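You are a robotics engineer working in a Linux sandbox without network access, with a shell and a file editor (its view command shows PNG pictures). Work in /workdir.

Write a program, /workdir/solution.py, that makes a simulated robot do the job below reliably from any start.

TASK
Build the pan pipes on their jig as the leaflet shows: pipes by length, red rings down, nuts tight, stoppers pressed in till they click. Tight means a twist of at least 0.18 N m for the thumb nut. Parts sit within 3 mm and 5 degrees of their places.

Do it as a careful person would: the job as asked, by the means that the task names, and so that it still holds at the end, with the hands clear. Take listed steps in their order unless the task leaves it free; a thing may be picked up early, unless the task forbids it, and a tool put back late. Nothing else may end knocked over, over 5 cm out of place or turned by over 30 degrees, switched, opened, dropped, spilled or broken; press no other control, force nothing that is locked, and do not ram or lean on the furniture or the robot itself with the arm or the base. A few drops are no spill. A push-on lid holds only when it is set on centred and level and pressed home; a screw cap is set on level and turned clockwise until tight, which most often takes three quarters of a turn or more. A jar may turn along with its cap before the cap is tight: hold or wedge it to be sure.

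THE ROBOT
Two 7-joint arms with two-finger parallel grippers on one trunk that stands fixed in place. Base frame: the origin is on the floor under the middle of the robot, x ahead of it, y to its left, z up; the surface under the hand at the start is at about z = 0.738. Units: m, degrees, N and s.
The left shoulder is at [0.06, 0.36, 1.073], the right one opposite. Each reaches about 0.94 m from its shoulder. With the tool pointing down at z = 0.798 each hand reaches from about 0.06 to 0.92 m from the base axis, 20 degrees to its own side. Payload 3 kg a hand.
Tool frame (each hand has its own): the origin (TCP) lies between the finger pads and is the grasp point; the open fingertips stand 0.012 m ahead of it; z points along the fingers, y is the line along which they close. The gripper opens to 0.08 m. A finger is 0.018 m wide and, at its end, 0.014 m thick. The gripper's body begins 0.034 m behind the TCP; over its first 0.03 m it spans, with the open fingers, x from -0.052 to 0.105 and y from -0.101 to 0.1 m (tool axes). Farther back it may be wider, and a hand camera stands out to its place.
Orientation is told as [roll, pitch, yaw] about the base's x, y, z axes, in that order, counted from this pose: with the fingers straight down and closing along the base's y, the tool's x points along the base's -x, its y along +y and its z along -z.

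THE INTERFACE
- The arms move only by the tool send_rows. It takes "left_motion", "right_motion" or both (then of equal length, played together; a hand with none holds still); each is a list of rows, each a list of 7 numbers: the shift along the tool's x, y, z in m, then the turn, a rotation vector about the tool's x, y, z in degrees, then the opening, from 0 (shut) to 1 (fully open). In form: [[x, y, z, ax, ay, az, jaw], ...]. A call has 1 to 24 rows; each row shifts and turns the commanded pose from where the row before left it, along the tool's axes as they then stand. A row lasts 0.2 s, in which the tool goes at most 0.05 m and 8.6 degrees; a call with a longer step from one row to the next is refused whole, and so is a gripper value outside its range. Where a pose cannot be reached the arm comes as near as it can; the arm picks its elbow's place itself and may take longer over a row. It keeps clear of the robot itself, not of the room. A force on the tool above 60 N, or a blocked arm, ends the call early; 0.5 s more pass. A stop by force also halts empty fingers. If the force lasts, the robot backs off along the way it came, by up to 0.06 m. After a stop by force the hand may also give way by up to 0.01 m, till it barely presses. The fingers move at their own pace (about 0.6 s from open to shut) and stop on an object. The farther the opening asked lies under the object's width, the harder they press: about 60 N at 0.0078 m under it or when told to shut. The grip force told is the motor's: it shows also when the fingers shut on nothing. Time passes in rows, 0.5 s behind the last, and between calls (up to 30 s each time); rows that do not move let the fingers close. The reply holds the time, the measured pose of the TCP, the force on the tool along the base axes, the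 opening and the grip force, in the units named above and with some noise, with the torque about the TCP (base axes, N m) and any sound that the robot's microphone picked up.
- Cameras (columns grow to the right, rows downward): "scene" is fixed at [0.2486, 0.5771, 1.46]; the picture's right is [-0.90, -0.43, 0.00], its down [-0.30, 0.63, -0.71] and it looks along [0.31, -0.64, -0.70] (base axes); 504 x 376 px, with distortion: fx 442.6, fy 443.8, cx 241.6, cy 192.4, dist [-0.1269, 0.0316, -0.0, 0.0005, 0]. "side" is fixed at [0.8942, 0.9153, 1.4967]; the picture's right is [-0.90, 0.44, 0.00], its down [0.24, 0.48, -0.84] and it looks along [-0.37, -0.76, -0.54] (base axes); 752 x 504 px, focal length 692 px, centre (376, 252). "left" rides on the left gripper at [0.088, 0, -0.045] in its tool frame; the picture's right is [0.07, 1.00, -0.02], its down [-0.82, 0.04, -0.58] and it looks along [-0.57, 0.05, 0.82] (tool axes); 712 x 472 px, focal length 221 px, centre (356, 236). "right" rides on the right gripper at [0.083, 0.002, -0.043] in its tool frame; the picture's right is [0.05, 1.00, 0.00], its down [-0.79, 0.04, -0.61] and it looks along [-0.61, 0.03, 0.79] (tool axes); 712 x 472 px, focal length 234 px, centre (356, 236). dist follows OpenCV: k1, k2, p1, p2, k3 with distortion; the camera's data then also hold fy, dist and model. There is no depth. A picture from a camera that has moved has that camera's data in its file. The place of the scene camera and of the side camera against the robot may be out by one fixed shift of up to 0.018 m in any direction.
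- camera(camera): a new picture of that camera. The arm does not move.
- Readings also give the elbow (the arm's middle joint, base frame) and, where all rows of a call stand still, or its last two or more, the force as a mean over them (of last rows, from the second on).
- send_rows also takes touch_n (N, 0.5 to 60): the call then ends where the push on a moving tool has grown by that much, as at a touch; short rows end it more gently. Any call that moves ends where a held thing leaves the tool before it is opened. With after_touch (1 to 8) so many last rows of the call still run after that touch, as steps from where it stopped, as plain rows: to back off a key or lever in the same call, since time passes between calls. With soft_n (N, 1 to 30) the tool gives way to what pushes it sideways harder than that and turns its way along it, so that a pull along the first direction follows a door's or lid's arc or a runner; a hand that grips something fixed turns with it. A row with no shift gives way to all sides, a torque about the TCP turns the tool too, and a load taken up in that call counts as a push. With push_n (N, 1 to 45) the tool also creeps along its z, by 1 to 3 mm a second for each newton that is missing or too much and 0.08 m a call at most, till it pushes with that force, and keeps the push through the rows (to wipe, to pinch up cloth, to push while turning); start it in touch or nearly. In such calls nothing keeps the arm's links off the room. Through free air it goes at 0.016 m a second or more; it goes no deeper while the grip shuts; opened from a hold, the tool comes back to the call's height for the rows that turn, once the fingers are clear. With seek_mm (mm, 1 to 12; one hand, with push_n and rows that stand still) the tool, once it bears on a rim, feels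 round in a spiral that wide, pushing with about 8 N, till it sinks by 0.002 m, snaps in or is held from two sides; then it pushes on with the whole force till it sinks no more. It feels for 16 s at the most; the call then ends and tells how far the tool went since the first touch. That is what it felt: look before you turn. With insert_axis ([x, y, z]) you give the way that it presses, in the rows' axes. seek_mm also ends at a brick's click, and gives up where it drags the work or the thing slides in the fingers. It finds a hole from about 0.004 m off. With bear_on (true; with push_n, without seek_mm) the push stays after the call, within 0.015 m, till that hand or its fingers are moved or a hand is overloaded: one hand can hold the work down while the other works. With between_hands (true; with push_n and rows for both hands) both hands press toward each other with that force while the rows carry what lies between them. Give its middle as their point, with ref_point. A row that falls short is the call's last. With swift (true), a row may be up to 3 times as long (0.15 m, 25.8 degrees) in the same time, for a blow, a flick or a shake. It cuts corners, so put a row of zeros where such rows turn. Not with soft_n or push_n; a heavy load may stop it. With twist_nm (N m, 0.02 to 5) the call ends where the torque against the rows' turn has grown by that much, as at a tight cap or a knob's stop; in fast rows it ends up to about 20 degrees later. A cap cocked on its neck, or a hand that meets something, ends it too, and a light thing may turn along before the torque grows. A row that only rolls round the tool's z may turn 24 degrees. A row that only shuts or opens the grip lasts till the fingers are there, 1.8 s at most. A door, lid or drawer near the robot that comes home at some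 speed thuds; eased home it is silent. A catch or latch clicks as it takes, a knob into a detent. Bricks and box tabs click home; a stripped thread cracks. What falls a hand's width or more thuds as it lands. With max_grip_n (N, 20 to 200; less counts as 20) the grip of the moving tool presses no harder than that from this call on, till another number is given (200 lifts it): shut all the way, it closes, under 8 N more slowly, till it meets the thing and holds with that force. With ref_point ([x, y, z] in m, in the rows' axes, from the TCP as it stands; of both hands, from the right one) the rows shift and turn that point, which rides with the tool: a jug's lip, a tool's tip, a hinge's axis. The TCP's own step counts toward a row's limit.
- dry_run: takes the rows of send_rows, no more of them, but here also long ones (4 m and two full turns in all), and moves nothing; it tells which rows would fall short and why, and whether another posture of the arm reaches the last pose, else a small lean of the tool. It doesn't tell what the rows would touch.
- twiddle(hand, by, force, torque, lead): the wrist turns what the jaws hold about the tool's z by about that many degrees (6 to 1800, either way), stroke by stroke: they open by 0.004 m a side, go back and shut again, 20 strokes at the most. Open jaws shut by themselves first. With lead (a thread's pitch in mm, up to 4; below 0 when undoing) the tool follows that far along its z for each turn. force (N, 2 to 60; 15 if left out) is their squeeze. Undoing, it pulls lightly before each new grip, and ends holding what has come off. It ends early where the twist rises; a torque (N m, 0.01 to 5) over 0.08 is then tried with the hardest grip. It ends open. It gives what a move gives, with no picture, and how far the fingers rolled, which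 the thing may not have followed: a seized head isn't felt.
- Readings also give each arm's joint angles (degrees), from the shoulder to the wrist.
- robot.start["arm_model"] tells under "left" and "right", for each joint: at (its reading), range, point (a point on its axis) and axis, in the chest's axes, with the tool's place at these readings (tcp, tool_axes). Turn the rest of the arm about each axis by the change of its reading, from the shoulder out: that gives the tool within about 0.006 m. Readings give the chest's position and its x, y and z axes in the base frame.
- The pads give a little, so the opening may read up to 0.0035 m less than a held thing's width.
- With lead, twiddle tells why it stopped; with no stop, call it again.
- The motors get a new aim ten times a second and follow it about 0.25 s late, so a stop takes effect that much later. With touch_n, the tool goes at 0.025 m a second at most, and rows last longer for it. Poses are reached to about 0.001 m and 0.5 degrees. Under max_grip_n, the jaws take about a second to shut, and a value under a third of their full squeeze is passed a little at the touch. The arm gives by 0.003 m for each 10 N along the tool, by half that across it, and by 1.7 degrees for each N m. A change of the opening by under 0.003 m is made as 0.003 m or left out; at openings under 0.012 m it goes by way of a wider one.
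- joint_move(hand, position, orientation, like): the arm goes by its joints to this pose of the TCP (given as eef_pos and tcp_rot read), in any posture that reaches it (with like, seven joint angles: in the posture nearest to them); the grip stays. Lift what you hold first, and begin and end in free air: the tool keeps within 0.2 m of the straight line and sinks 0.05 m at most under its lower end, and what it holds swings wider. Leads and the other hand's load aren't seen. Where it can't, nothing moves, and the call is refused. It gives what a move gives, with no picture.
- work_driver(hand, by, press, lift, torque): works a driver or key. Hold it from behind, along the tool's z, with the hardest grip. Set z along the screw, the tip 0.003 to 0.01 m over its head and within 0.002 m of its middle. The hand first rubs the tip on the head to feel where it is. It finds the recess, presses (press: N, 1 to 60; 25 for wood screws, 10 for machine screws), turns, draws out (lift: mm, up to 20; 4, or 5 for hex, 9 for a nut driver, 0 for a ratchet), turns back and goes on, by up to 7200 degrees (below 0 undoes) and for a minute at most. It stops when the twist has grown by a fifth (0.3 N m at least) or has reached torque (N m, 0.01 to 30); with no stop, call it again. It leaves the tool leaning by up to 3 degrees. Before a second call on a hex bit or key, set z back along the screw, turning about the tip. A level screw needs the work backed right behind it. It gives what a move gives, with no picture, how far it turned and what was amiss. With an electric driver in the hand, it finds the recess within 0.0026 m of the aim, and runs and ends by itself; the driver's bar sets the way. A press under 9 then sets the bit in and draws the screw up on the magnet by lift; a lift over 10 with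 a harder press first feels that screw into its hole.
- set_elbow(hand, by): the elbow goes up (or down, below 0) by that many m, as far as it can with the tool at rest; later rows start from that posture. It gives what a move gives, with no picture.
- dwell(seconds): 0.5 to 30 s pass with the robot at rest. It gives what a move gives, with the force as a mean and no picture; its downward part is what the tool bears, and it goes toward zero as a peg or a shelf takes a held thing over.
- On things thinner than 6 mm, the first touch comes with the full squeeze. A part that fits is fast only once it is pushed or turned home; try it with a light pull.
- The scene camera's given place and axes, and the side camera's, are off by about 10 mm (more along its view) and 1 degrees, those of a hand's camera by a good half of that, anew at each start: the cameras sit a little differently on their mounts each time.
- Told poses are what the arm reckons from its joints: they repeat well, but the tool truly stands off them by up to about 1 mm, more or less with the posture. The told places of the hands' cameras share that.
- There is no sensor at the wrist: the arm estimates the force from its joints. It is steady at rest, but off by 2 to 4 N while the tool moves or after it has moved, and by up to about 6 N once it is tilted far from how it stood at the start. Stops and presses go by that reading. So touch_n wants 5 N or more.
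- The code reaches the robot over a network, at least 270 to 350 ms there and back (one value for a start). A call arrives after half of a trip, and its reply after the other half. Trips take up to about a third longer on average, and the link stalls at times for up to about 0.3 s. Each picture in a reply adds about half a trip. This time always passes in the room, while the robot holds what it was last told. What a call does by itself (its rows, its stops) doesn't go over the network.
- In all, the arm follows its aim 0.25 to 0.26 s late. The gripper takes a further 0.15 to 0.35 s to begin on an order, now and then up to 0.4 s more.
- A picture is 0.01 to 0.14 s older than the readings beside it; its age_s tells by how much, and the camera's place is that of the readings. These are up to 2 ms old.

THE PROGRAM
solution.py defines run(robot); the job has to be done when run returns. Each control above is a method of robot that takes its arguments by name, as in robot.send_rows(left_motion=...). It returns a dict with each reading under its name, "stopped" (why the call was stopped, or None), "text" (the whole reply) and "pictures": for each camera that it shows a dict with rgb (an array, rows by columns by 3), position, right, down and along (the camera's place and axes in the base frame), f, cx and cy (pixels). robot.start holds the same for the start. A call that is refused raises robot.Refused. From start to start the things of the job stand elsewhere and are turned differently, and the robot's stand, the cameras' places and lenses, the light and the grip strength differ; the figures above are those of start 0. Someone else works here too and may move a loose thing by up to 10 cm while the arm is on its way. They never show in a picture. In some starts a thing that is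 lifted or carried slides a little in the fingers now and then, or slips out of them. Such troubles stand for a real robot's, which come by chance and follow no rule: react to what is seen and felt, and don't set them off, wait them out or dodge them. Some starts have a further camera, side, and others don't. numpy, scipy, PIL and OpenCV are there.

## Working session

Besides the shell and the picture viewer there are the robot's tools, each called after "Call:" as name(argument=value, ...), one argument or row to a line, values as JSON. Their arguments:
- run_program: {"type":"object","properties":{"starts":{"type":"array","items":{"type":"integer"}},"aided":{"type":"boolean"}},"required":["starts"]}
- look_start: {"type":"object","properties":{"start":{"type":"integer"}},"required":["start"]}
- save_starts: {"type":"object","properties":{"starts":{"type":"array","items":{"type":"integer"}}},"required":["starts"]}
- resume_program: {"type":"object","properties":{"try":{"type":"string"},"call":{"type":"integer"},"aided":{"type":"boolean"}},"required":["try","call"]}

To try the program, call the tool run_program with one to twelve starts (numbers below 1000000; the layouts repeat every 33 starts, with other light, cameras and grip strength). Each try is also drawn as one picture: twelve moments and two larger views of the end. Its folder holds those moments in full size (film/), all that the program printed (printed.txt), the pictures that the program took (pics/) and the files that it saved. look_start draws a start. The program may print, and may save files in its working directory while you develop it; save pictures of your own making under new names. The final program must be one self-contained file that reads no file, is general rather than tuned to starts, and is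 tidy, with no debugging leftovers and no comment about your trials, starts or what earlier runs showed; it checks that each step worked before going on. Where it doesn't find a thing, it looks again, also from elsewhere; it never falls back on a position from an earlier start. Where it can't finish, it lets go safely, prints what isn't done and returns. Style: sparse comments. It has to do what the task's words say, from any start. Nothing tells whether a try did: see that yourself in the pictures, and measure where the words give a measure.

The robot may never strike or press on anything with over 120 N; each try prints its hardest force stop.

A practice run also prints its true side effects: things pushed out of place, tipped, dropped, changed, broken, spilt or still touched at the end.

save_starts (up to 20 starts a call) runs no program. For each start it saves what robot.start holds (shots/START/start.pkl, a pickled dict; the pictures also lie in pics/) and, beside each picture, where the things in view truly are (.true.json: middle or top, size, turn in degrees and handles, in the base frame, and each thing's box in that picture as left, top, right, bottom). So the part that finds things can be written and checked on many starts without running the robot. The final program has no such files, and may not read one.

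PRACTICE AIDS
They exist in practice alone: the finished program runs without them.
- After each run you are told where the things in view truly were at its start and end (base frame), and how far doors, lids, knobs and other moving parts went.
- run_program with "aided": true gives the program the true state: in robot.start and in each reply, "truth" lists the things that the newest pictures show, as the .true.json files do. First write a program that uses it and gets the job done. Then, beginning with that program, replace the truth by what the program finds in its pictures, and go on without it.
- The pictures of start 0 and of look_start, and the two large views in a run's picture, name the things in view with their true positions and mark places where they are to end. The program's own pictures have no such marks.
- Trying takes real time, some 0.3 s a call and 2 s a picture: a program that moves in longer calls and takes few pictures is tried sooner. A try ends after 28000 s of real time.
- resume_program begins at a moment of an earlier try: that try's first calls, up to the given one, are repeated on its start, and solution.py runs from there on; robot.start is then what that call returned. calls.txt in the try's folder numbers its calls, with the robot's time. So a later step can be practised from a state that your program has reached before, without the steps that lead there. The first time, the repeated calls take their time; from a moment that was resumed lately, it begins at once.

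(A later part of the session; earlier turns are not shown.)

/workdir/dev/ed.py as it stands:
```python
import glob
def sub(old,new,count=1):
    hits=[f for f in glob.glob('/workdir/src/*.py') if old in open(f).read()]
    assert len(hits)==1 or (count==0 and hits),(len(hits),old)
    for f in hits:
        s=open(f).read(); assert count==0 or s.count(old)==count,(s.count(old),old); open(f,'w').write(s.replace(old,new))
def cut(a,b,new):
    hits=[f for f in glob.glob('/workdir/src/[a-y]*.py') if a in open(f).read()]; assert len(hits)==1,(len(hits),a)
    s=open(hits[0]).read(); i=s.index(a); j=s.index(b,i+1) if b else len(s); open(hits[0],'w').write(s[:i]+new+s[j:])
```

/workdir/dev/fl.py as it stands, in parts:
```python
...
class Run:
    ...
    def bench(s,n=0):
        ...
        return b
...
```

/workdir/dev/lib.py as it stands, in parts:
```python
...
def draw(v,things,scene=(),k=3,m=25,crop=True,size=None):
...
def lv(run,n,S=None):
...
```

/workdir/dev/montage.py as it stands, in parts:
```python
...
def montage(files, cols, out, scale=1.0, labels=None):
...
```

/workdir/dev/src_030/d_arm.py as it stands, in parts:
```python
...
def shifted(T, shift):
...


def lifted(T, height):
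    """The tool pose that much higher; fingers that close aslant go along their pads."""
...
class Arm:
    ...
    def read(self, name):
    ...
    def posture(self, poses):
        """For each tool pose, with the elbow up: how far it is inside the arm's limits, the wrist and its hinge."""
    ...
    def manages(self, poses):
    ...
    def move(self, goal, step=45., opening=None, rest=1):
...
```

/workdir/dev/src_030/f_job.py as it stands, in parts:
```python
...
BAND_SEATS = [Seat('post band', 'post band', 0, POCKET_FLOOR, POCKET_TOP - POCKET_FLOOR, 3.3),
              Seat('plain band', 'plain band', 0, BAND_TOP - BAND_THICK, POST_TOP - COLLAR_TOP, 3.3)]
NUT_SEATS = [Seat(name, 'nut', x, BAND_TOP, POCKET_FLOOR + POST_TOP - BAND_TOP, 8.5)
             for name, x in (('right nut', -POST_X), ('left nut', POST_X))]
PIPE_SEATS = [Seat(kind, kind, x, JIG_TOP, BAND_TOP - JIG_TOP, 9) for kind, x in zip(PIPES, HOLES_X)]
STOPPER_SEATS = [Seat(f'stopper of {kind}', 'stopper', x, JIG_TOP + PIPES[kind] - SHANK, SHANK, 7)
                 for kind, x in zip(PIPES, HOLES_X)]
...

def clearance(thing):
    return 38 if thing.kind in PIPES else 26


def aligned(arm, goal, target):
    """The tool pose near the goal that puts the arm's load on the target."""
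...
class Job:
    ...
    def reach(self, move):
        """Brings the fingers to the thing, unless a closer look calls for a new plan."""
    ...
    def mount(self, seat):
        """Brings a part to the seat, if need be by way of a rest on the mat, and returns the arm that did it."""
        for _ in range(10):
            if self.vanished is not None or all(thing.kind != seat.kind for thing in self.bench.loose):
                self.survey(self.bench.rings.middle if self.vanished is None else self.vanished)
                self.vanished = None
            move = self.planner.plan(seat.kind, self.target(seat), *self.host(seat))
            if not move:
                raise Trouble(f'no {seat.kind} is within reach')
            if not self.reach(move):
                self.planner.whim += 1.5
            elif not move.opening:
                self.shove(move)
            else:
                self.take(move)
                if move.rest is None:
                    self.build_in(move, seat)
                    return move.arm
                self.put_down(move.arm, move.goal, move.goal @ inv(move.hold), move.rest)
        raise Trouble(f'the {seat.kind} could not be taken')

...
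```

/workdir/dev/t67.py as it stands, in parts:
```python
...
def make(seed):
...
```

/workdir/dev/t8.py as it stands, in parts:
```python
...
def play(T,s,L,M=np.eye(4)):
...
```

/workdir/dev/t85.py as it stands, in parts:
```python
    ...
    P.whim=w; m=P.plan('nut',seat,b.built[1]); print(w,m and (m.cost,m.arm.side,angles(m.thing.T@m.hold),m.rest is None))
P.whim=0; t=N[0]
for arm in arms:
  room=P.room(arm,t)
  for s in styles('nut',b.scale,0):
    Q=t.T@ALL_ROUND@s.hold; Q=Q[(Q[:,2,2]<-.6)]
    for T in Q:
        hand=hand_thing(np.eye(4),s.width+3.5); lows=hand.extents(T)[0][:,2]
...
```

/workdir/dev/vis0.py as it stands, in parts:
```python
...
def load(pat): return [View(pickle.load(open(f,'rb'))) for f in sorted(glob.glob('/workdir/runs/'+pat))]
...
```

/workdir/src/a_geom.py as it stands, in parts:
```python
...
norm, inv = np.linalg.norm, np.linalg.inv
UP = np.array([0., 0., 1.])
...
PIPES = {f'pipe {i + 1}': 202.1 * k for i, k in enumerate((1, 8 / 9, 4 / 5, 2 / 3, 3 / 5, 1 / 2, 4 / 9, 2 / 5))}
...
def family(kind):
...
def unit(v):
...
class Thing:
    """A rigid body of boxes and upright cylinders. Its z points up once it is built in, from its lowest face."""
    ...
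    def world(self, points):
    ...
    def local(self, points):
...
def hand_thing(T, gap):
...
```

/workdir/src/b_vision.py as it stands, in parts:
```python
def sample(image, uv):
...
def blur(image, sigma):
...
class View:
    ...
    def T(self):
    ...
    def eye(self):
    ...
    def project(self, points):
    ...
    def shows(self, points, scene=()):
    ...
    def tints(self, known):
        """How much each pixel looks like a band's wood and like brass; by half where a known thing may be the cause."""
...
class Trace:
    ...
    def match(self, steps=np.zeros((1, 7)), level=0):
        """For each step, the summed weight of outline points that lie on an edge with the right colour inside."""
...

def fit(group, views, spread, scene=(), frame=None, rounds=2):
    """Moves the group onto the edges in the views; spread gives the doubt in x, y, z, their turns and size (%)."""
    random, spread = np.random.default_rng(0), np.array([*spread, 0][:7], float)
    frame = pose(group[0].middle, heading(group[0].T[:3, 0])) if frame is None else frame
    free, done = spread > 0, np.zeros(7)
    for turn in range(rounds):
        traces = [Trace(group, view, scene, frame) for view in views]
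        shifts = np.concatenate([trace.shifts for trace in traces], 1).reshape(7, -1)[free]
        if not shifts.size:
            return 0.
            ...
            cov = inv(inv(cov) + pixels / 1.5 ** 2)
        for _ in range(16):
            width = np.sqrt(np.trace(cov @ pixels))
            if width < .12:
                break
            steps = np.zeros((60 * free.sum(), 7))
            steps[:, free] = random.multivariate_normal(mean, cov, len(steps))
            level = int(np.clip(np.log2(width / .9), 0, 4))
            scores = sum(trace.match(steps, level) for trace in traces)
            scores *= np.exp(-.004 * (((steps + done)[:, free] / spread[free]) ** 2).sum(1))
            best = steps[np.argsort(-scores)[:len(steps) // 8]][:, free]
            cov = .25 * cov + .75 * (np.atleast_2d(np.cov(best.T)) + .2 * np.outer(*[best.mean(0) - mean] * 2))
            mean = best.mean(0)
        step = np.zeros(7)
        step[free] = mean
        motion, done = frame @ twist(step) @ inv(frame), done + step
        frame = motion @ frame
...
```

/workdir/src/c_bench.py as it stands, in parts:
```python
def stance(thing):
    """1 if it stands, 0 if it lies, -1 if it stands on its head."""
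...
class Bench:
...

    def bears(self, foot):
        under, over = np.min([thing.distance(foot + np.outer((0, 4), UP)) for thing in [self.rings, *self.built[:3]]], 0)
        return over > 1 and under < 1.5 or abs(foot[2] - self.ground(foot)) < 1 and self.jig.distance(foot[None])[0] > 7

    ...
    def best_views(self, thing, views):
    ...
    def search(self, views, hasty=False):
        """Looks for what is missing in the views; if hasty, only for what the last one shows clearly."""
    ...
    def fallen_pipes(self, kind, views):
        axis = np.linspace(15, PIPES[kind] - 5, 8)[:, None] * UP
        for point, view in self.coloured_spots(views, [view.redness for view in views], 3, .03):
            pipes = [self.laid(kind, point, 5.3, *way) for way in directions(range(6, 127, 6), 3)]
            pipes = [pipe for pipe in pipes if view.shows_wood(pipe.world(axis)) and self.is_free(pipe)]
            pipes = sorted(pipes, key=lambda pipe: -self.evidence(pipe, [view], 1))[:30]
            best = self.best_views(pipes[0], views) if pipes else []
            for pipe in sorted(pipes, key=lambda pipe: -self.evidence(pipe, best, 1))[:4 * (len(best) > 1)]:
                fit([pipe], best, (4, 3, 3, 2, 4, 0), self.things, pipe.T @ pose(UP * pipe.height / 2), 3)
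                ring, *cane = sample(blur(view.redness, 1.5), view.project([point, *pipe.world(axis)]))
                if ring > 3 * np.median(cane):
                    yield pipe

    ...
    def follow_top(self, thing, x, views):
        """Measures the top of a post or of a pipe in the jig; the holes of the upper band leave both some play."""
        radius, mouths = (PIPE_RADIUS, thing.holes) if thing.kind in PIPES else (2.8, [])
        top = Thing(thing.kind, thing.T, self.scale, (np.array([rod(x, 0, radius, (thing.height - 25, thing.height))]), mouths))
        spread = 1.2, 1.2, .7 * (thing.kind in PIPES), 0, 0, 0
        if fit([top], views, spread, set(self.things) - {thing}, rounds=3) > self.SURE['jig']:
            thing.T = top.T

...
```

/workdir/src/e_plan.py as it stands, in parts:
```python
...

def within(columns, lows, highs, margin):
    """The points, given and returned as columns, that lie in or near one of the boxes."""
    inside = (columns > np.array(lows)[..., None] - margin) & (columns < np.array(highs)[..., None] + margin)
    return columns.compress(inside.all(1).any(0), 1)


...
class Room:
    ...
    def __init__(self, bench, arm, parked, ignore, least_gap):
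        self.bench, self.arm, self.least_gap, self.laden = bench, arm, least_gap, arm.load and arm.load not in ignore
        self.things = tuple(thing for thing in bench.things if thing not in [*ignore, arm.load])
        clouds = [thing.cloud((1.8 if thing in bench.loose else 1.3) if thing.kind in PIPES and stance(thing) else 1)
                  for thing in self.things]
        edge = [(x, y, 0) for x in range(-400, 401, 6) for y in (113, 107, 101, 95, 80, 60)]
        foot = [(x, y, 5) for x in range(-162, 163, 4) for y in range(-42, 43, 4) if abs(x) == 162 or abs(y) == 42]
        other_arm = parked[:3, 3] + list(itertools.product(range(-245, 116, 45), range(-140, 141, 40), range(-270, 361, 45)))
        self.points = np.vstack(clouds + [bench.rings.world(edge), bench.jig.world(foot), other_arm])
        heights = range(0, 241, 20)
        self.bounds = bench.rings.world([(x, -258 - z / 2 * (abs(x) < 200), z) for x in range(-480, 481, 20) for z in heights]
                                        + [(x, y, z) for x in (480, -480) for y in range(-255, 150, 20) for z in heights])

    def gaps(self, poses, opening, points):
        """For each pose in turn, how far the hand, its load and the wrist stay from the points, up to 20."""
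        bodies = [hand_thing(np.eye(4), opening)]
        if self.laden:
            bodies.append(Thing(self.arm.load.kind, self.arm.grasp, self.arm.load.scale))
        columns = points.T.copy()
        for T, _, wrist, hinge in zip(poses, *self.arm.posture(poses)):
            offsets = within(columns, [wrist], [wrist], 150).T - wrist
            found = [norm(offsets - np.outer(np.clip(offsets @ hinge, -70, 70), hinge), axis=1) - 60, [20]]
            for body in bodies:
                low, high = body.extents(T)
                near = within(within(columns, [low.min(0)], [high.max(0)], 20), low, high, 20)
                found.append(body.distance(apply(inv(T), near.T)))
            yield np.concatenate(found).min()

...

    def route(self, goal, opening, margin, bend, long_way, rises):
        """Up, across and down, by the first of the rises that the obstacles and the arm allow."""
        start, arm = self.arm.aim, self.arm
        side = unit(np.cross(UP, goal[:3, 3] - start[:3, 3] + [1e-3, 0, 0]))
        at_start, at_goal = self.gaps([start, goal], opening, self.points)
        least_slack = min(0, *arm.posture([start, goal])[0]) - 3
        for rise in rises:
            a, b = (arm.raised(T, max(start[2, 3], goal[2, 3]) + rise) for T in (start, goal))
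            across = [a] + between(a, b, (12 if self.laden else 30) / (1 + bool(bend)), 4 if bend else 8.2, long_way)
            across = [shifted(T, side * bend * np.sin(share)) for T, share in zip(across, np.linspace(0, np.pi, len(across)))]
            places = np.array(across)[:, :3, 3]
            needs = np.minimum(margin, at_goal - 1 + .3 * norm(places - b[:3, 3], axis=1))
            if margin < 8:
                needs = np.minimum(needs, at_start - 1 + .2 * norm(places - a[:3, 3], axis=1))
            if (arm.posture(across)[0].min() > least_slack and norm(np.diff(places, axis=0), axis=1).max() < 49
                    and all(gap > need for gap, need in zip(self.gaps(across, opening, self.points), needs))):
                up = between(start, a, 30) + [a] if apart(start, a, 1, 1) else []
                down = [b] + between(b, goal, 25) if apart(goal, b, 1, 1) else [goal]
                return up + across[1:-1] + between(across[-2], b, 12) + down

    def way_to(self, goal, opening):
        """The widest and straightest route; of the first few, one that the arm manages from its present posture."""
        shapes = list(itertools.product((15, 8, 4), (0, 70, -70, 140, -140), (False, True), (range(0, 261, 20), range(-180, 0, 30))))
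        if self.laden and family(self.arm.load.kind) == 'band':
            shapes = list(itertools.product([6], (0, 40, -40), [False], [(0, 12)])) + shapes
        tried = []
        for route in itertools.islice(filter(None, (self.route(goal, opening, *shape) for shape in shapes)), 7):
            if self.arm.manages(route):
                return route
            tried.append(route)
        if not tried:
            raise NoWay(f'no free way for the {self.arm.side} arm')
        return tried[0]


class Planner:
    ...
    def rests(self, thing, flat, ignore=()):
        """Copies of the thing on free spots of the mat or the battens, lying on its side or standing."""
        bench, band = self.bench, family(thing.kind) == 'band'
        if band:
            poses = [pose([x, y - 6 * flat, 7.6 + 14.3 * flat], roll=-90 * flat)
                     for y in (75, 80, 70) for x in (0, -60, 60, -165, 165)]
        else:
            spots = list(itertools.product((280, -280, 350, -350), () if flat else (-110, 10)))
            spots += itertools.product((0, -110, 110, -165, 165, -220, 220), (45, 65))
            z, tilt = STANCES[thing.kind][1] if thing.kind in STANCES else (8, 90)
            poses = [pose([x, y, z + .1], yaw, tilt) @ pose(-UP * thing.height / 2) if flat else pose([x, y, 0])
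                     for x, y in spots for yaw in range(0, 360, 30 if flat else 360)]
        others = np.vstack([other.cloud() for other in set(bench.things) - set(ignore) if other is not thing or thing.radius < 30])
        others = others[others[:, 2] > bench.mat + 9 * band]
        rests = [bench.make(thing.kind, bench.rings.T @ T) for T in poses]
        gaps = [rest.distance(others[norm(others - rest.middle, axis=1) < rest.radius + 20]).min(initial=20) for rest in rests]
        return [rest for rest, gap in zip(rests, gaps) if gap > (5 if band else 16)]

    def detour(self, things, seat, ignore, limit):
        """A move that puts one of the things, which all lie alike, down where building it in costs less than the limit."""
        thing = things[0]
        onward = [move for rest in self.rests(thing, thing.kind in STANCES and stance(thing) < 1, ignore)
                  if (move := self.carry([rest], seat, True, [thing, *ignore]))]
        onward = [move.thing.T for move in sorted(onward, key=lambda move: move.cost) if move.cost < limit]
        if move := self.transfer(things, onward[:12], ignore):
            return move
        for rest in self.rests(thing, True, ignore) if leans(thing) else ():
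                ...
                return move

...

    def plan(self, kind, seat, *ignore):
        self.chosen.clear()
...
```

```bash
cd /workdir/dev; cat > e65.py <<'E'
from ed import *
sub('''def fit(group, views, spread, scene=(), frame=None, rounds=2):
    """Moves the group onto the edges in the views; spread gives the doubt in x, y, z, their turns and size (%)."""''',
'''def fit(group, views, spread, scene=(), frame=None, rounds=2, even=False):
    """Moves the group onto the edges in the views; spread gives the doubt in x, y, z, their turns and size (%).

    If even, each view counts alike, however little of the group it shows.
    """''')
sub('scores = sum(trace.match(steps, level) for trace in traces)','scores = sum(trace.match(steps, level) / (even * trace.weight.sum() + 5) for trace in traces)')
sub("set(self.things) - {thing}, rounds=3) > self.SURE['jig']:\n            thing.T = top.T","set(self.things) - {thing}, rounds=3, even=thing.kind in PIPES) > self.SURE['jig']:\n            thing.T = top.T")
E
python3 e65.py; grep -n "TROUBLE\|STEP\|PLAN\|ADD\|picked\|found\|GONE" ../runs/032_start56/log.txt | tr -s ' ' | cut -c1-200 | sed -n 18,75p
```

```text
432: 713.4 #353 picked gap 16.0 of 16.9
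519: 822.3 #416 STEP fit the pipe 2 real 1227s
520: 822.3 #416 PLAN 0s ('left', 'pipe 2', 1, 'cost 22', 'at', [291.0, -138.0, 90.0], '[751.3 277.4 915.7 | -6.4 0.0 0.0]', 'open 28.9', 'build', '[752.0 40.7 936.9 | 83.5 0.0 0.0]')
535: 852.3 #430 picked gap 16.8 of 16.9
541: 861.7 #434 TROUBLE NoWay('no free way for the left arm') 
559: 900.0 #451 PLAN 0s ('left', 'pipe 2', 1, 'cost 26', 'at', [291.0, -139.0, 88.0], '[752.1 277.3 914.4 | -51.4 0.0 0.0]', 'open 28.9', 'build', '[752.6 40.7 935.9 | 83.6 0.0 0.0]')
571: 921.2 #462 TROUBLE Slip('the pipe 2 slipped out of the fingers') 
586: 943.5 #474 PLAN 0s ('left', 'pipe 2', 1, 'cost 26', 'at', [290.0, -136.0, 90.0], '[749.6 276.7 915.7 | -36.4 0.0 0.0]', 'open 28.9', 'build', '[752.6 40.7 935.9 | 83.6 0.0 0.0]')
598: 963.8 #485 picked gap 16.8 of 16.9
604: 973.1 #489 TROUBLE NoWay('no free way for the left arm') 
646:1064.0 #539 PLAN 4s ('left', 'pipe 2', 1, 'cost 24', 'at', [292.0, -135.0, 90.0], '[748.8 278.0 905.7 | -21.4 -18.0 0.0]', 'open 28.9', 'rest', '[646.5 -257.3 905.7 | -51.4 -18.0 -0.0]')
658:1105.9 #550 picked gap 17.2 of 16.9
675:1133.5 #563 PLAN 0s ('right', 'pipe 2', 1, 'cost 19', 'at', [-218.0, 45.0, 90.0], '[646.5 -257.3 905.7 | 8.6 -18.0 -0.0]', 'open 28.9', 'build', '[752.4 40.5 925.5 | 98.6 -18.0 0.0]')
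681:1147.1 #569 GONE [('pipe 2', [-226.0, 42.0, 90.0])]
718:1203.1 #602 PLAN 0s None
719:1203.1 #602 TROUBLE Trouble('no pipe 2 is within reach') 
773:1323.3 #654 PLAN 0s None
774:1323.3 #654 TROUBLE Trouble('no pipe 2 is within reach') 
796:1366.7 #673 PLAN 4s ('right', 'pipe 2', 0, 'cost 52', 'at', [-37.0, -83.0, 72.0], '[750.3 -121.2 820.8 | -60.1 32.7 36.4]', 'open 28.9', 'rest', '[689.2 -320.0 894.4 | 83.6 -50.0 0.0]')
802:1386.3 #679 PLAN 4s ('right', 'pipe 2', 0, 'cost 43', 'at', [-32.0, -83.0, 72.0], '[750.5 -128.8 820.5 | -56.9 36.7 38.5]', 'open 28.9', 'rest', '[645.6 -265.3 906.7 | 83.6 -45.0 0.0]')
815:1414.4 #691 TROUBLE Trouble('the grip missed the pipe 2') 
848:1481.2 #731 PLAN 4s ('right', 'pipe 2', 0, 'cost 37', 'at', [-33.0, -83.0, 72.0], '[751.6 -130.0 820.8 | -56.2 36.7 38.5]', 'open 28.9', 'rest', '[805.8 -300.8 906.7 | 68.6 -45.0 0.0]')
862:1539.3 #745 TROUBLE Trouble('the fingers were stopped on the way to the pipe 2') 
870:1554.1 #752 PLAN 5s ('right', 'pipe 2', 0, 'cost 52', 'at', [-33.0, -84.0, 70.0], '[747.6 -74.4 816.6 | 97.7 1.2 -15.0]', 'open 28.9', 'rest', '[604.7 -188.8 753.5 | -51.4 0.0 0.0]')
875:1567.1 #756 PLAN 5s ('right', 'pipe 2', 0, 'cost 62', 'at', [-29.0, -91.0, 70.0], '[758.9 -116.6 819.1 | -55.3 36.7 38.5]', 'open 22.9', 'rest', '[583.6 61.2 898.7 | 143.6 -45.0 0.0]')
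880:1580.9 #760 PLAN 5s ('right', 'pipe 2', 0, 'cost 54', 'at', [-34.0, -84.0, 70.0], '[751.2 -122.9 819.1 | -56.6 36.7 38.5]', 'open 28.9', 'rest', '[576.4 117.4 898.7 | 158.6 -45.0 -0.0]')
884:1588.1 #763 PLAN 5s ('right', 'pipe 2', 0, 'cost 62', 'at', [-41.0, -84.0, 70.0], '[753.0 -129.0 819.1 | -55.9 36.7 38.5]', 'open 28.9', 'rest', '[811.8 -359.7 898.7 | -21.4 -45.0 0.0]')
894:1609.1 #773 TROUBLE Trouble('the fingers were stopped on the way to the pipe 2') 
902:1623.7 #780 PLAN 5s ('right', 'pipe 2', 0, 'cost 54', 'at', [-45.0, -84.0, 70.0], '[754.6 -107.3 816.6 | 97.7 1.2 -0.0]', 'open 28.9', 'rest', '[591.4 -172.1 753.5 | -51.4 0.0 0.0]')
906:1637.2 #784 GONE [('pipe 2', [-48.0, -85.0, 70.0])]
949:1714.7 #823 PLAN 0s None
950:1714.7 #823 TROUBLE Trouble('no pipe 2 is within reach') 
998:1841.9 #877 PLAN 4s ('right', 'pipe 2', 0, 'cost 46', 'at', [-45.0, -81.0, 76.0], '[752.2 -133.8 822.0 | -54.1 38.5 39.7]', 'open 28.9', 'rest', '[645.6 -265.3 898.7 | 83.6 -45.0 0.0]')
1011:1876.5 #889 TROUBLE Trouble('the grip missed the pipe 2') 
1020:1891.2 #896 PLAN 5s ('right', 'pipe 2', 0, 'cost 49', 'at', [-46.0, -80.0, 75.0], '[744.0 -88.4 822.9 | -57.7 34.6 37.4]', 'open 28.9', 'rest', '[628.0 -268.8 851.6 | 98.6 -50.0 -0.0]')
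1033:1919.5 #908 TROUBLE Trouble('the grip missed the pipe 2') 
1041:1934.0 #915 PLAN 5s ('right', 'pipe 2', 0, 'cost 62', 'at', [-49.0, -81.0, 75.0], '[741.8 -70.6 823.2 | -57.8 34.6 37.4]', 'open 28.9', 'rest', '[605.1 233.7 830.3 | 83.6 -50.0 0.0]')
1054:1963.6 #927 TROUBLE Trouble('the grip missed the pipe 2') 
```

```bash
cd /workdir/dev; W=170 ./lg 032_start56 600 692 | grep -v SWING | cut -c1-120 | awk '{$1="";printf "%s;", $0}' | fold -w 220; echo; grep -l "fallen_pipes\|search_fallen" *.py; grep -H "PLAN.*'pipe ., 0,\|PLAN.*'pipe .', 0," ../runs/*/log.txt | cut -d/ -f3 | sort | uniq -c
```

```text
 #602 look v092 left look_at; #602 search [] missing ['pipe 2']; #602 search [] missing ['pipe 2']; #602 PLAN 0s None; #602 TROUBLE Trouble('no pipe 2 is within reach'); #608 fold [ -0. -19. 23. 133. 8. 65. 18.] [-18. -5
0. -0. 157. -0. 73. -18.]; #612 look v093 right look_at; #612 search [] missing ['pipe 2']; #615 look v094 right look_at; #615 search [] missing ['pipe 2']; #618 look v095 right look_at; #618 search [] missing ['pipe 2']
; #621 look v096 right look_at; #621 search [] missing ['pipe 2']; #624 look v097 right look_at; #624 search [] missing ['pipe 2']; #627 fold [ -4. -20. 26. 133. 10. 65. 17.] [-17. -50. -1. 157. -0. 73. -18.]; #630 look 
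v098 left look_at; #630 search [] missing ['pipe 2']; #633 fold [ -0. -19. 23. 133. 8. 65. 18.] [-17. -50. -1. 157. -1. 73. -18.]; #636 look v099 right look_at; #636 search [] missing ['pipe 2']; #639 fold [ -1. -20. 23.
 134. 8. 65. 18.] [-17. -50. -1. 157. -0. 73. -18.]; #642 look v100 left look_at; #642 search [] missing ['pipe 2']; #645 fold [ -1. -19. 23. 133. 8. 65. 18.] [-17. -50. -1. 157. -1. 73. -18.]; #648 look v101 right look_
at; #648 search [] missing ['pipe 2']; #651 fold [ 2. -19. 22. 133. 8. 65. 19.] [-17. -50. -1. 157. -1. 73. -18.]; #654 look v102 left look_at; #654 search [] missing ['pipe 2']; #654 search [] missing ['pipe 2']; #654 P
LAN 0s None; #654 TROUBLE Trouble('no pipe 2 is within reach'); #660 fold [ 0. -20. 22. 134. 8. 64. 18.] [-17. -50. -1. 157. -0. 73. -18.]; #664 look v103 right look_at; #664 search [] missing ['pipe 2']; #667 look v104 
right look_at; #667 search [] missing ['pipe 2']; #670 look v105 right look_at; #670 search [] missing ['pipe 2']; #673 look v106 right look_at; #673 search [] missing ['pipe 2']; #673 FOUND pipe 2 [-37, -83, 72] yaw 179
 tilt 89; #673 search [] missing []; #673 PLAN 4s ('right', 'pipe 2', 0, 'cost 52', 'at', [-37.0, -83.0, 72.0], '[750.3 -121.2 820.8 | -60.1 32.7 36.4; #676 look v107 right observe; #679 look v108 right observe; #679 rea
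ched False [-0.1 0.4 -4.7 0.53 0. -0.01]; #679 PLAN 4s ('right', 'pipe 2', 0, 'cost 43', 'at', [-32.0, -83.0, 72.0], '[750.5 -128.8 820.5 | -56.9 36.7 38.5; #682 look v109 right observe; #685 look v110 right observe; #68
9 descend left 1.4 off [2.19 0.16]; #689 reached True [-0.22 -1.19 1.21 -0.76 -0. 0.02]; #691 TROUBLE Trouble('the grip missed the pipe 2');
e40.py
e42.py
t41.py
t43.py
t47.py
t63.py
t68.py
t72.py
t73.py
t85.py
     11 023_start1
      9 023_start10
     16 023_start14
      4 023_start17
      8 023_start18
      4 023_start2
      1 026_start13
     11 032_start56
```

```bash
cd /workdir/dev; grep -H "FOUND pipe.*tilt [1-9]" ../runs/*/log.txt | cut -d/ -f3- | tr -s ' ' | head -30; cat > t95.py <<'E'
from lib import *
def finds(run):
    L=[]
    for l in open(f'/workdir/runs/{run}/log.txt'):
        if m:=re.search(r'look v(\d+) \w+ look_at',l): L.append(int(m[1]))
        elif re.search(r'PLAN|STEP|TROUBLE',l): L=[]
        if m:=re.search(r'FOUND (pipe \d).*tilt [1-9]',l): yield m[1],L[:]
ims=[]
for run in sys.argv[1:]:
  for kind,L in finds(run):
    if not L: continue
    V=[lv(run,n)[0] for n in L]
    try: b=lv(run,L[-1]+1)[1]
    except Exception: continue
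    P=[t for t in b.loose if t.kind==kind]
    if not P: continue
    p=P[0]; axis=p.world(np.linspace(15,p.height-5,16)[:,None]*UP); out=[]
    for v in b.best_views(p,V):
        seen=v.shows(axis,set(b.things)-{p})
        f=np.median(sample(v.features,v.project(axis))[seen],0); ring=sample(blur(v.redness,1.5),v.project(p.world([5.3*UP])))[0]
        out.append('%s band %.2f ring %.3f'%(f,sample(v.tints([]),v.project(axis))[seen,0].mean(),ring))
        ims.append(draw(v,[p],b.things,size=300))
    print(run,kind,L[-1],' | '.join(out))
montage(ims,6,'m.png')
E
OMP_NUM_THREADS=1 python3 t95.py 032_start56 026_start13 023_start{1,10,14,17,18,2} | tr -s ' '
```

```text
020_start19/log.txt:1465.3 #744 FOUND pipe 4 [7, -58, 56] yaw -100 tilt 41
020_start19/log.txt:1465.3 #744 FOUND pipe 4 [7, -58, 56] yaw -100 tilt 41
020_start19/log.txt:1747.9 #866 FOUND pipe 6 [164, -155, 49] yaw 180 tilt 1
020_start19/log.txt:1924.0 #948 FOUND pipe 8 [-295, -147, 38] yaw -129 tilt 3
020_start19/log.txt:2659.9 #1311 FOUND pipe 4 [9, -58, 56] yaw -95 tilt 40
020_start19/log.txt:2910.6 #1413 FOUND pipe 4 [9, -58, 56] yaw -94 tilt 40
020_start19/log.txt:3248.6 #1561 FOUND pipe 4 [8, -58, 56] yaw -95 tilt 40
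020_start19/log.txt:3248.6 #1561 FOUND pipe 4 [8, -58, 56] yaw -95 tilt 40
022_start3/log.txt: 177.7 #74 FOUND pipe 7 [-25, -33, 9] yaw 16 tilt 91
022_start3/log.txt: 215.2 #93 FOUND pipe 7 [-2, -34, 8] yaw 16 tilt 89
022_start3/log.txt: 265.6 #117 FOUND pipe 7 [-2, -34, 9] yaw 16 tilt 89
022_start3/log.txt: 347.4 #150 FOUND pipe 4 [7, -20, 23] yaw -20 tilt 84
022_start3/log.txt: 385.6 #170 FOUND pipe 4 [-2, -50, 8] yaw 1 tilt 89
022_start3/log.txt: 434.6 #195 FOUND pipe 4 [-132, -49, 14] yaw 0 tilt 83
022_start8/log.txt: 187.4 #76 FOUND pipe 7 [-23, -33, 8] yaw 8 tilt 90
022_start8/log.txt: 225.2 #95 FOUND pipe 7 [14, -32, 9] yaw 8 tilt 89
022_start8/log.txt: 276.7 #120 FOUND pipe 7 [-150, -35, 10] yaw -2 tilt 88
022_start8/log.txt: 362.5 #149 FOUND pipe 4 [1, -26, 8] yaw -7 tilt 91
022_start8/log.txt: 400.1 #168 FOUND pipe 4 [35, -28, 9] yaw -6 tilt 90
022_start8/log.txt: 475.2 #205 FOUND pipe 4 [132, -35, 8] yaw 0 tilt 91
023_start1/log.txt: 638.7 #309 FOUND pipe 5 [158, 54, 8] yaw -103 tilt 89
023_start1/log.txt:1061.1 #490 FOUND pipe 6 [-16, -28, 9] yaw -25 tilt 91
023_start1/log.txt:1152.7 #521 FOUND pipe 6 [-15, -29, 9] yaw -24 tilt 89
023_start1/log.txt:1290.3 #576 FOUND pipe 6 [22, -37, 9] yaw -17 tilt 89
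023_start1/log.txt:1430.8 #633 FOUND pipe 6 [154, -45, 11] yaw -7 tilt 93
023_start1/log.txt:1925.8 #872 FOUND pipe 8 [-105, -19, 7] yaw -111 tilt 91
023_start10/log.txt: 400.4 #197 FOUND pipe 4 [428, -50, 6] yaw 8 tilt 98
023_start10/log.txt: 635.5 #307 FOUND pipe 5 [-217, -220, 7] yaw -90 tilt 99
023_start10/log.txt: 816.4 #378 FOUND pipe 5 [-158, 28, 8] yaw 0 tilt 91
023_start10/log.txt:1086.1 #507 FOUND pipe 7 [-155, -163, 9] yaw -28 tilt 91
032_start56 pipe 2 106 [ 4.08 0.22 -0.22] band 0.78 ring 0.002 | [ 3.95 0.29 -0.26] band 1.00 ring 0.015 | [ 4.01 0.34 -0.27] band 0.63 ring 0.000
032_start56 pipe 2 152 [ 4.04 0.28 -0.26] band 1.00 ring 0.010 | [ 4.09 0.3 -0.26] band 1.00 ring 0.006 | [ 3.94 0.29 -0.25] band 0.88 ring 0.001
026_start13 pipe 5 173 [ 5.06 0.46 -0.31] band 0.02 ring 0.135 | [ 5.12 0.44 -0.32] band 0.01 ring 0.194 | [ 4.99 0.52 -0.35] band 0.24 ring 0.000
023_start1 pipe 5 66 [ 5.17 0.47 -0.24] band -0.00 ring 0.404 | [ 5.15 0.45 -0.23] band -0.00 ring 0.386 | [ 5.15 0.46 -0.22] band -0.00 ring 0.593
023_start1 pipe 6 100 [ 5.02 0.42 -0.26] band 0.23 ring 0.017 | [ 5.03 0.48 -0.28] band 0.22 ring 0.167 | [ 5.06 0.45 -0.26] band 0.26 ring 0.196
023_start1 pipe 6 106 [ 5.12 0.46 -0.27] band 0.11 ring 0.021 | [ 5. 0.49 -0.28] band 0.26 ring 0.297 | [ 5.02 0.44 -0.25] band 0.29 ring 0.035
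023_start1 pipe 6 118 [ 4.88 0.5 -0.28] band 0.37 ring 0.044 | [ 4.88 0.53 -0.29] band 0.39 ring 0.463 | [ 5. 0.46 -0.27] band 0.30 ring 0.060
023_start1 pipe 6 130 [ 4.93 0.53 -0.3 ] band 0.36 ring 0.314 | [ 5.03 0.53 -0.31] band 0.13 ring 0.568 | [ 4.99 0.52 -0.3 ] band 0.20 ring 0.479
023_start1 pipe 8 175 [ 5.01 0.43 -0.27] band 0.25 ring 0.378 | [ 4.99 0.43 -0.27] band 0.36 ring 0.648 | [ 5.01 0.43 -0.27] band 0.23 ring 0.505
023_start10 pipe 4 49 [ 5.19 0.54 -0.3 ] band -0.00 ring 0.134 | [ 5.07 0.57 -0.3 ] band 0.02 ring 0.464 | [ 5.29 0.51 -0.28] band -0.00 ring 0.528
023_start10 pipe 5 68 [ 4.94 0.46 -0.32] band 0.54 ring 0.132 | [ 4.88 0.48 -0.32] band 0.60 ring 0.167 | [ 4.88 0.51 -0.33] band 0.50 ring 0.050
023_start10 pipe 5 79 [ 5.2 0.47 -0.3 ] band 0.00 ring 0.534 | [ 5.39 0.46 -0.27] band 0.00 ring 0.965 | [ 5.31 0.44 -0.29] band -0.00 ring 0.704
023_start10 pipe 7 103 [ 5.11 0.44 -0.31] band -0.00 ring 0.776 | [ 5.1 0.44 -0.3 ] band -0.00 ring 0.869 | [ 5.01 0.44 -0.32] band 0.26 ring 0.840
023_start14 pipe 3 44 [ 5.18 0.42 -0.2 ] band 0.02 ring 0.060 | [ 5.15 0.42 -0.19] band 0.02 ring 0.255 | [ 5.16 0.44 -0.2 ] band -0.00 ring 0.128
023_start14 pipe 4 75 [ 5.04 0.4 -0.22] band 0.22 ring 0.256 | [ 4.99 0.45 -0.22] band 0.20 ring 0.352 | [ 5.09 0.43 -0.23] band 0.04 ring 0.419
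023_start14 pipe 5 80 [ 5.16 0.38 -0.19] band -0.02 ring 0.110 | [ 5.12 0.38 -0.19] band -0.01 ring 0.460 | [ 5.1 0.37 -0.19] band 0.01 ring 0.418
023_start14 pipe 6 122 [ 3.23 0.43 -0.52] band 0.92 ring 0.051 | [ 4.33 0.17 -0.19] band 0.77 ring 0.057
023_start14 pipe 7 151 [ 5.13 0.4 -0.19] band 0.22 ring 0.006 | [ 5.13 0.4 -0.2 ] band 0.07 ring 0.002 | [ 5.02 0.5 -0.25] band 0.13 ring 0.019
023_start14 pipe 6 179 [ 5.7 0.39 -0.2 ] band 0.00 ring 0.072 | [ 5.42 0.46 -0.19] band 0.00 ring 0.029 | [ 5.46 0.42 -0.17] band 0.00 ring 0.050
023_start14 pipe 7 185 [ 5.17 0.4 -0.2 ] band 0.08 ring 0.005 | [ 5.28 0.4 -0.2 ] band 0.04 ring 0.003 | [ 5.1 0.48 -0.25] band 0.21 ring 0.032
023_start14 pipe 8 200 [ 5.07 0.34 -0.21] band 0.41 ring 0.151 | [ 5.04 0.39 -0.22] band 0.41 ring 0.139 | [ 4.93 0.42 -0.23] band 0.62 ring 0.401
023_start14 pipe 7 207 [ 5.23 0.38 -0.2 ] band -0.00 ring 0.192 | [ 5.12 0.45 -0.23] band -0.00 ring 0.361 | [ 5.19 0.42 -0.22] band 0.00 ring 0.431
023_start17 pipe 2 57 [ 4.79 0.47 -0.13] band 0.47 ring 0.000 | [ 4.72 0.55 -0.15] band 0.40 ring 0.000 | [ 4.89 0.5 -0.14] band 0.29 ring 0.008
023_start17 pipe 5 84 [ 4.98 0.43 -0.09] band 0.07 ring 0.028 | [ 4.98 0.48 -0.1 ] band 0.09 ring 0.085 | [ 4.98 0.42 -0.09] band 0.05 ring 0.448
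023_start17 pipe 7 110 [ 5.22 0.58 -0.15] band 0.00 ring 0.315 | [ 5.23 0.59 -0.14] band 0.00 ring 0.536 | [ 5.14 0.64 -0.15] band 0.00 ring 0.601
023_start18 pipe 4 52 [ 4.88 0.49 -0.26] band 0.61 ring 0.371 | [ 4.94 0.48 -0.24] band 0.40 ring 0.835 | [ 4.92 0.54 -0.27] band 0.44 ring 0.763
023_start18 pipe 4 58 [ 5.03 0.59 -0.31] band 0.09 ring 0.328 | [ 5.2 0.6 -0.33] band -0.00 ring 0.504 | [ 5.08 0.6 -0.33] band 0.02 ring 1.096
023_start18 pipe 5 86 [ 5.07 0.4 -0.2 ] band 0.17 ring 0.239 | [ 5. 0.5 -0.27] band 0.28 ring 0.179 | [ 5.19 0.42 -0.26] band -0.01 ring 0.048
023_start18 pipe 6 93 [ 4.85 0.55 -0.31] band 0.51 ring 1.387 | [ 4.97 0.51 -0.27] band 0.32 ring 0.582 | [ 4.98 0.49 -0.26] band 0.25 ring 0.910
023_start18 pipe 7 110 [ 5.17 0.38 -0.18] band 0.00 ring 0.209 | [ 5.12 0.4 -0.2 ] band 0.01 ring 0.404 | [ 5.1 0.39 -0.19] band -0.00 ring 0.449
023_start2 pipe 2 39 [ 4.94 0.49 -0.2 ] band 0.49 ring 0.291 | [ 4.86 0.55 -0.21] band 0.50 ring 0.276 | [ 4.83 0.54 -0.21] band 0.61 ring 0.325
023_start2 pipe 5 66 [ 4.96 0.48 -0.19] band 0.41 ring 0.150 | [ 5.01 0.42 -0.17] band 0.24 ring 0.268 | [ 4.92 0.48 -0.18] band 0.53 ring 0.313
023_start2 pipe 7 98 [ 5.18 0.41 -0.15] band 0.00 ring 0.138 | [ 5.19 0.42 -0.15] band -0.00 ring 0.042 | [ 5.17 0.41 -0.15] band -0.00 ring 0.173
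```

```bash
cd /workdir/dev; cat > e66.py <<'E'
from ed import *
sub('''                if ring > 3 * np.median(cane):
                    yield pipe''','''                light = max(np.median(sample(other.features, other.project(pipe.world(axis)))[:, 0]) for other in best)
                if ring > 3 * np.median(cane) and light > 4.5:  # a band is reddish too, but darker than cane
                    yield pipe''')
sub('''        self.bench, self.arm, self.least_gap, self.laden = bench, arm, least_gap, arm.load and arm.load not in ignore
''','''        self.bench, self.arm, self.least_gap = bench, arm, least_gap
        self.load = bench.make(arm.load.kind, arm.grasp) if arm.load and arm.load not in ignore else None
''')
sub('''        bodies = [hand_thing(np.eye(4), opening)]
        if self.laden:
            bodies.append(Thing(self.arm.load.kind, self.arm.grasp, self.arm.load.scale))
        columns = points.T.copy()
''','''        bodies, columns = list(filter(None, (hand_thing(np.eye(4), opening), self.load))), points.T.copy()
''')
sub('def route(self, goal, opening, margin','def route(self, start, goal, opening, margin')
sub('''        start, arm = self.arm.aim, self.arm
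        side = unit(np.cross(UP, goal[:3, 3] - start[:3, 3] + [1e-3, 0, 0]))
''','''        arm, side = self.arm, unit(np.cross(UP, goal[:3, 3] - start[:3, 3] + [1e-3, 0, 0]))
''')
sub('(12 if self.laden else 30)','(12 if self.load else 30)')
cut('    def way_to(self, goal, opening):','            if self.arm.manages(route):','''    def routes(self, start, goal, opening):
        """The free routes, the widest and straightest first."""
        shapes = list(itertools.product((15, 8, 4, 2), (0, 70, -70, 140, -140), (False, True), (range(0, 261, 20), range(-180, 0, 30))))
        if self.load and family(self.load.kind) == 'band':
            shapes = list(itertools.product([6], (0, 40, -40), [False], [(0, 12)])) + shapes
        return filter(None, (self.route(start, goal, opening, *shape) for shape in shapes))

    def way_to(self, goal, opening):
        """Of the first few routes, one that the arm manages from its present posture."""
        tried = []
        for route in itertools.islice(self.routes(self.arm.aim, goal, opening), 7):
''')
sub('''def clearance(thing):
    return 38 if thing.kind in PIPES else 26


''','')
sub('''def within(columns,''','''def clearance(thing):
    return 38 if thing.kind in PIPES else 26


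def within(columns,''')
sub('''    def plan(self, kind, seat, *ignore):''','''    def is_open(self, move, lift):
        """Whether the laden hand will have a way from the grip to that far over its goal."""
        room, start = self.room(move.arm, move.thing), lifted(move.thing.T @ move.hold, clearance(move.thing))
        room.load = self.bench.make(move.thing.kind, inv(move.hold))
        return not move.opening or any(room.routes(start, shifted(move.goal, lift * UP), move.width))

    def plan(self, kind, seat, *ignore):''')
sub('            if not self.reach(move):\n','            if not (self.planner.is_open(move, seat.lead + 9) and self.reach(move)):\n')
sub('''            spots = list(itertools.product((280, -280, 350, -350), () if flat else (-110, 10)))
''','''            spots = [] if flat else [*itertools.product((280, -280, 350, -350), (-110, 10)), *itertools.product((198, -198), (-115, -45))]
''')
sub('''        return [rest for rest, gap in zip(rests, gaps) if gap > (5 if band else 16)]''',
'''        return sorted((rest for rest, gap in zip(rests, gaps) if gap > (5 if band else 16)), key=bench.near_edge)''')
sub('''        onward = [move.thing.T for move in sorted(onward, key=lambda move: move.cost) if move.cost < limit]
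''','''        onward.sort(key=lambda move: move.cost + 20 * self.bench.near_edge(move.thing))
        onward = [move.thing.T for move in onward if move.cost < limit]
''')
sub('''    def bears(self, foot):''','''    def near_edge(self, thing):
        """Whether the thing could topple over the table's edge."""
        return self.rings.local(thing.middle)[1] + thing.height * stance(thing) > 160

    def bears(self, foot):''')
E
python3 e66.py; sed -n '/def routes/,/^class Planner/p' ../src/e_plan.py; grep -n "laden\|\.route(" ../src/*.py; cat t67.py; cat t90.py | head -30
```

```text
    def routes(self, start, goal, opening):
        """The free routes, the widest and straightest first."""
        shapes = list(itertools.product((15, 8, 4, 2), (0, 70, -70, 140, -140), (False, True), (range(0, 261, 20), range(-180, 0, 30))))
        if self.load and family(self.load.kind) == 'band':
            shapes = list(itertools.product([6], (0, 40, -40), [False], [(0, 12)])) + shapes
        return filter(None, (self.route(start, goal, opening, *shape) for shape in shapes))

    def way_to(self, goal, opening):
        """Of the first few routes, one that the arm manages from its present posture."""
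        tried = []
        for route in itertools.islice(self.routes(self.arm.aim, goal, opening), 7):
            if self.arm.manages(route):
                return route
            tried.append(route)
        if not tried:
            raise NoWay(f'no free way for the {self.arm.side} arm')
        return tried[0]


class Planner:
../src/e_plan.py:155:        return filter(None, (self.route(start, goal, opening, *shape) for shape in shapes))
../src/e_plan.py:320:        """Whether the laden hand will have a way from the grip to that far over its goal."""
../src/f_job.py:16:# Where a laden hand looks at the seat from: toward the seat, sideways and up.
# planner dry play on recombined layouts
from t8 import *
Ls={}
for d in sorted(glob.glob('/workdir/runs/0[12][0-9]_start*')):
    if d.split('/')[-1]<'018': continue
    f=sorted(glob.glob(d+'/s*.pkl'))
    if len(f)>1:
        S=pickle.load(open(f[1],'rb'))[1]
        if S and len(S['loose'])==20: Ls[int(d.split('start')[1])]=S
K=sorted(Ls)
if sys.argv[1]=='show':
    for k in K: print(k,Ls[k]['rings'][0][:2,3].round(),round(heading(Ls[k]['rings'][0][:3,0])),end='; ')
    sys.exit()
def make(seed):
    r=np.random.default_rng(seed); a,b,c,d,e=(Ls[k] for k in r.choice(K,5)); Ta,s=a['rings']
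    T=pose([b['rings'][0][0,3],c['rings'][0][1,3],Ta[2,3]],heading(d['rings'][0][:3,0]))
    L=[(k,T@inv(Ta)@t) for k,t in a['loose']]; names=iter(r.permutation(list(PIPES)))
    return T,s,[(str(next(names)) if k in PIPES else k,t) for k,t in L]
if __name__=='__main__':
  for seed in eval(sys.argv[1]):
    T,s,L=make(seed); t=time.time(); o=play(T,s,L)
    print(seed,T[:2,3].round(),round(heading(T[:3,0])),'rests',sum(x.count('>') for x in o),[(i,x) for i,x in enumerate(o) if 'NO' in x or x.count('>')>3],'%.0fs'%(time.time()-t),flush=True)
from t88 import *
v,b,_,P=setup('032_start56',82,'right'); arm=P.arms[1]
for z,x in itertools.product((934.3,935),(646,646.5,647.5)):
    arm.aim=tool([x,-257.3,z],-51.4,-17.1,.35); room=P.room(arm); R=room.way_to(shifted(parking(b.rings,arm),[135,-280,0]),23.2); print(len(R)+1,[T[:3,3].round().tolist() for T in R[:4]])
print([(t.kind,t.T[:3,3]) for t in b.loose if t.kind=='pipe 2'])
```

```bash
cd /workdir/dev; cat t8.py; cat fake.py | head -30
```

```text
from lib import *
cv2.setNumThreads(1)
class R: start={f'{h}_{k}':v for h in('left','right') for k,v in(('eef_pos',[.5,0,1]),('tcp_rot',[0,0,0]),('finger_gap',.08))}
Arm.manages=lambda s,p:True
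def bench(st):
    f=f'/workdir/dev/bench{st}.pkl'
    if not os.path.exists(f):
        V,r=load5(st); fit([r],V[2:9],(1,1,1,0,0,.3,.5)); B=Bench(r); B.search([V[2],V[7],V[8],V[9],V[15],V[16],V[17]])
        pickle.dump((r.T,r.scale,[(t.kind,t.T) for t in B.loose]),open(f,'wb'))
    T,s,L=pickle.load(open(f,'rb')); return T,s,L
def play(T,s,L,M=np.eye(4)):
    B=Bench(Thing('rings',M@T,s)); B.loose=[B.make(k,M@t) for k,t in L]; A=[Arm(R,'right'),Arm(R,'left')]; P=Planner(B,A)
    for a in A: a.aim=parking(B.rings,a)
    J=B.jig.T; steps=[('post band',[0,0,32]),('plain band',[0,0,65.7]),('nut',[-130.7,0,77.4]),('nut',[130.7,0,77.4])]+[(k,[x,0,20.7]) for k,x in zip(PIPES,HOLES_X)]+[('stopper',[x,0,20.7+l-SHANK]) for l,x in zip(PIPES.values(),HOLES_X)]
    out=[]
    for i,(k,at) in enumerate(steps):
        seat=J@pose(np.array(at)*s); ign=[B.built[i-7]] if k=="stopper" else [B.built[1]] if k=="nut" else []; t0=time.time(); txt=''
        for n in range(5):
            m=P.plan(k,seat,*ign)
            if not m: txt+='NONE'; th=[t for t in B.loose if t.kind==k][0]; B.loose.remove(th); th.T=seat; B.built.append(th); break
            a=m.arm; a.aim=shifted(m.thing.T@m.hold,30*UP); B.loose.remove(m.thing); a.load=m.thing; a.grasp=inv(m.hold)
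            try: nr=len(P.room(a).way_to(shifted(m.goal,UP*(66 if k in PIPES and m.rest is None else 30)),m.opening))
            except Trouble:
                nr=-1; r=P.room(a); g=shifted(m.goal,UP*(66 if k in PIPES and m.rest is None else 30)); print('  NR',a.side,a.aim[:3,3],angles(a.aim),g[:3,3],angles(g),a.posture([a.aim,g])[0],list(r.gaps([a.aim,g],m.opening,r.points)))
                for h in ():
                    Q=between(at_level(a.aim,max(a.aim[2,3],g[2,3])+h),shifted(g,UP*h)); print('    ',a.posture(Q)[0].round(),np.round(list(r.gaps(Q,m.opening,r.points))))
            a.load=None; a.aim=m.goal; y,p,_=angles(m.goal)
            txt+=(m.thing.kind+':' if m.thing.kind!=k else '')+'%s%.0f/%.0f c%.0f'%(a.side[0].upper(),y,p,m.cost)+(' NOROUTE' if nr<0 else '')+('>' if m.rest is not None else '')
            if m.rest is None: m.thing.T=seat; B.built.append(m.thing); break
            m.thing.T=m.rest; B.loose.append(m.thing)
        out.append(txt+(' %.0fs'%(time.time()-t0) if time.time()-t0>4 else ''))
    return out
if __name__=='__main__':
  for st in map(int,sys.argv[1:]):
    T,s,L=bench(st); o=play(T,s,L); print(st,T[:2,3].round(),'rests',sum(x.count('>') for x in o),[(i,x) for i,x in enumerate(o) if 'NO' in x or max(map(int,re.findall(r' c(\d+)',x)))>22],flush=True)
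from lib import *
class R: pass
def mkarms(Ts):
    r=R(); r.start={}
    for s,T in Ts.items(): r.start.update({s+'_eef_pos':T[:3,3]/1000,s+'_tcp_rot':angles(T)[::-1],s+'_finger_gap':.03})
    return [Arm(r,s) for s in Ts]
if __name__=='__main__':
  v,B=lv('011_start14',57)
  A=mkarms({'right':tool([400,-400,1100]),'left':tool([400,400,1100])}); P=Planner(B,A)
  for a in A: a.aim=parking(B.rings,a); print(a.aim[:3,3],a.posture(a.aim)[0])
  for sp in [(x, -90, 0) for x in (-330, -210, -70, 70, 210, 330)] + [(x, 70, 0) for x in (-280, -100, 100, 280)]:
    g=eye_over(B.rings.world(sp),350); print(sp,g[:3,3].round(),[(a.posture(a.within_reach(g))[0].round(),round(next(P.room(a).gaps([a.within_reach(g)],80,P.room(a).points)))) for a in A])
```

```bash
cd /workdir/dev; python3 - <<'E'
s=open('t8.py').read()
s=s.replace("""        for n in range(5):
            m=P.plan(k,seat,*ign)
""","""        P.whim=0
        for n in range(10):
            m=P.plan(k,seat,*ign)
            if m and not P.is_open(m,(BAND_SEATS+NUT_SEATS+PIPE_SEATS+STOPPER_SEATS)[i].lead+9): P.whim+=1.5; txt+='NOTOPEN '; 
            if m and txt.endswith('NOTOPEN ') and n<9 and not P.is_open(m,(BAND_SEATS+NUT_SEATS+PIPE_SEATS+STOPPER_SEATS)[i].lead+9): continue
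""")
open('t8.py','w').write(s)
E
cat > t96.py <<'E'
from t8 import *
for run in sys.argv[1:]:
    S=pickle.load(open(sorted(glob.glob(f'/workdir/runs/{run}/s*.pkl'))[1],'rb'))[1]; t=time.time()
    o=play(*S['rings'],S['loose']); print(run,[(i,x) for i,x in enumerate(o) if 'NO' in x or '>' in x and 3<i<12],'%.0fs'%(time.time()-t),flush=True)
E
(OMP_NUM_THREADS=1 timeout 560 python3 t67.py "range(0,16)" > o1.txt 2>&1 &) ; OMP_NUM_THREADS=1 timeout 560 python3 t96.py 032_start{31,56,42,32}; OMP_NUM_THREADS=1 timeout 300 python3 t67.py "range(16,24)"; cat o1.txt
```

```text
032_start31 [(9, 'NOTOPEN NOTOPEN NOTOPEN NOTOPEN NOTOPEN L-126/0 c8>R99/-18 c14 63s')] 153s
032_start56 [(5, 'NOTOPEN NOTOPEN NOTOPEN NOTOPEN NOTOPEN NOTOPEN NOTOPEN L54/0 c12>R99/-18 c24 84s'), (7, 'L144/35 c23>R99/-18 c14 7s'), (11, 'L159/0 c4>R99/0 c9')] 139s
  NR left [743.58 294.74 958.01] [30.74  0.    0.  ] [ 709.29    5.86 1015.51] [60.74  0.    0.  ] [51.64 19.65] [np.float64(6.896241452667563), np.float64(4.369474502553761)]
16 [591. -26.] 76 rests 6 [(5, 'NOTOPEN NOTOPEN NOTOPEN NOTOPEN NOTOPEN NOTOPEN NOTOPEN NOTOPEN NOTOPEN NOTOPEN L61/0 c29 NOROUTE 128s')] 182s
Still running in the background as job /tmp/bash_jobs.1000/35f2dfe4b62f (pid 18725).Traceback (most recent call last):
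  File "/workdir/dev/t96.py", line 4, in <module>
    o=play(*S['rings'],S['loose']); print(run,[(i,x) for i,x in enumerate(o) if 'NO' in x or '>' in x and 3<i<12],'%.0fs'%(time.time()-t),flush=True)
  File "/workdir/dev/t8.py", line 23, in play
    if not m: txt+='NONE'; th=[t for t in B.loose if t.kind==k][0]; B.loose.remove(th); th.T=seat; B.built.append(th); break
                              ~~~~~~~~~~~~~~~~~~~~~~~~~~~~~~~~~^^^
IndexError: list index out of range
```

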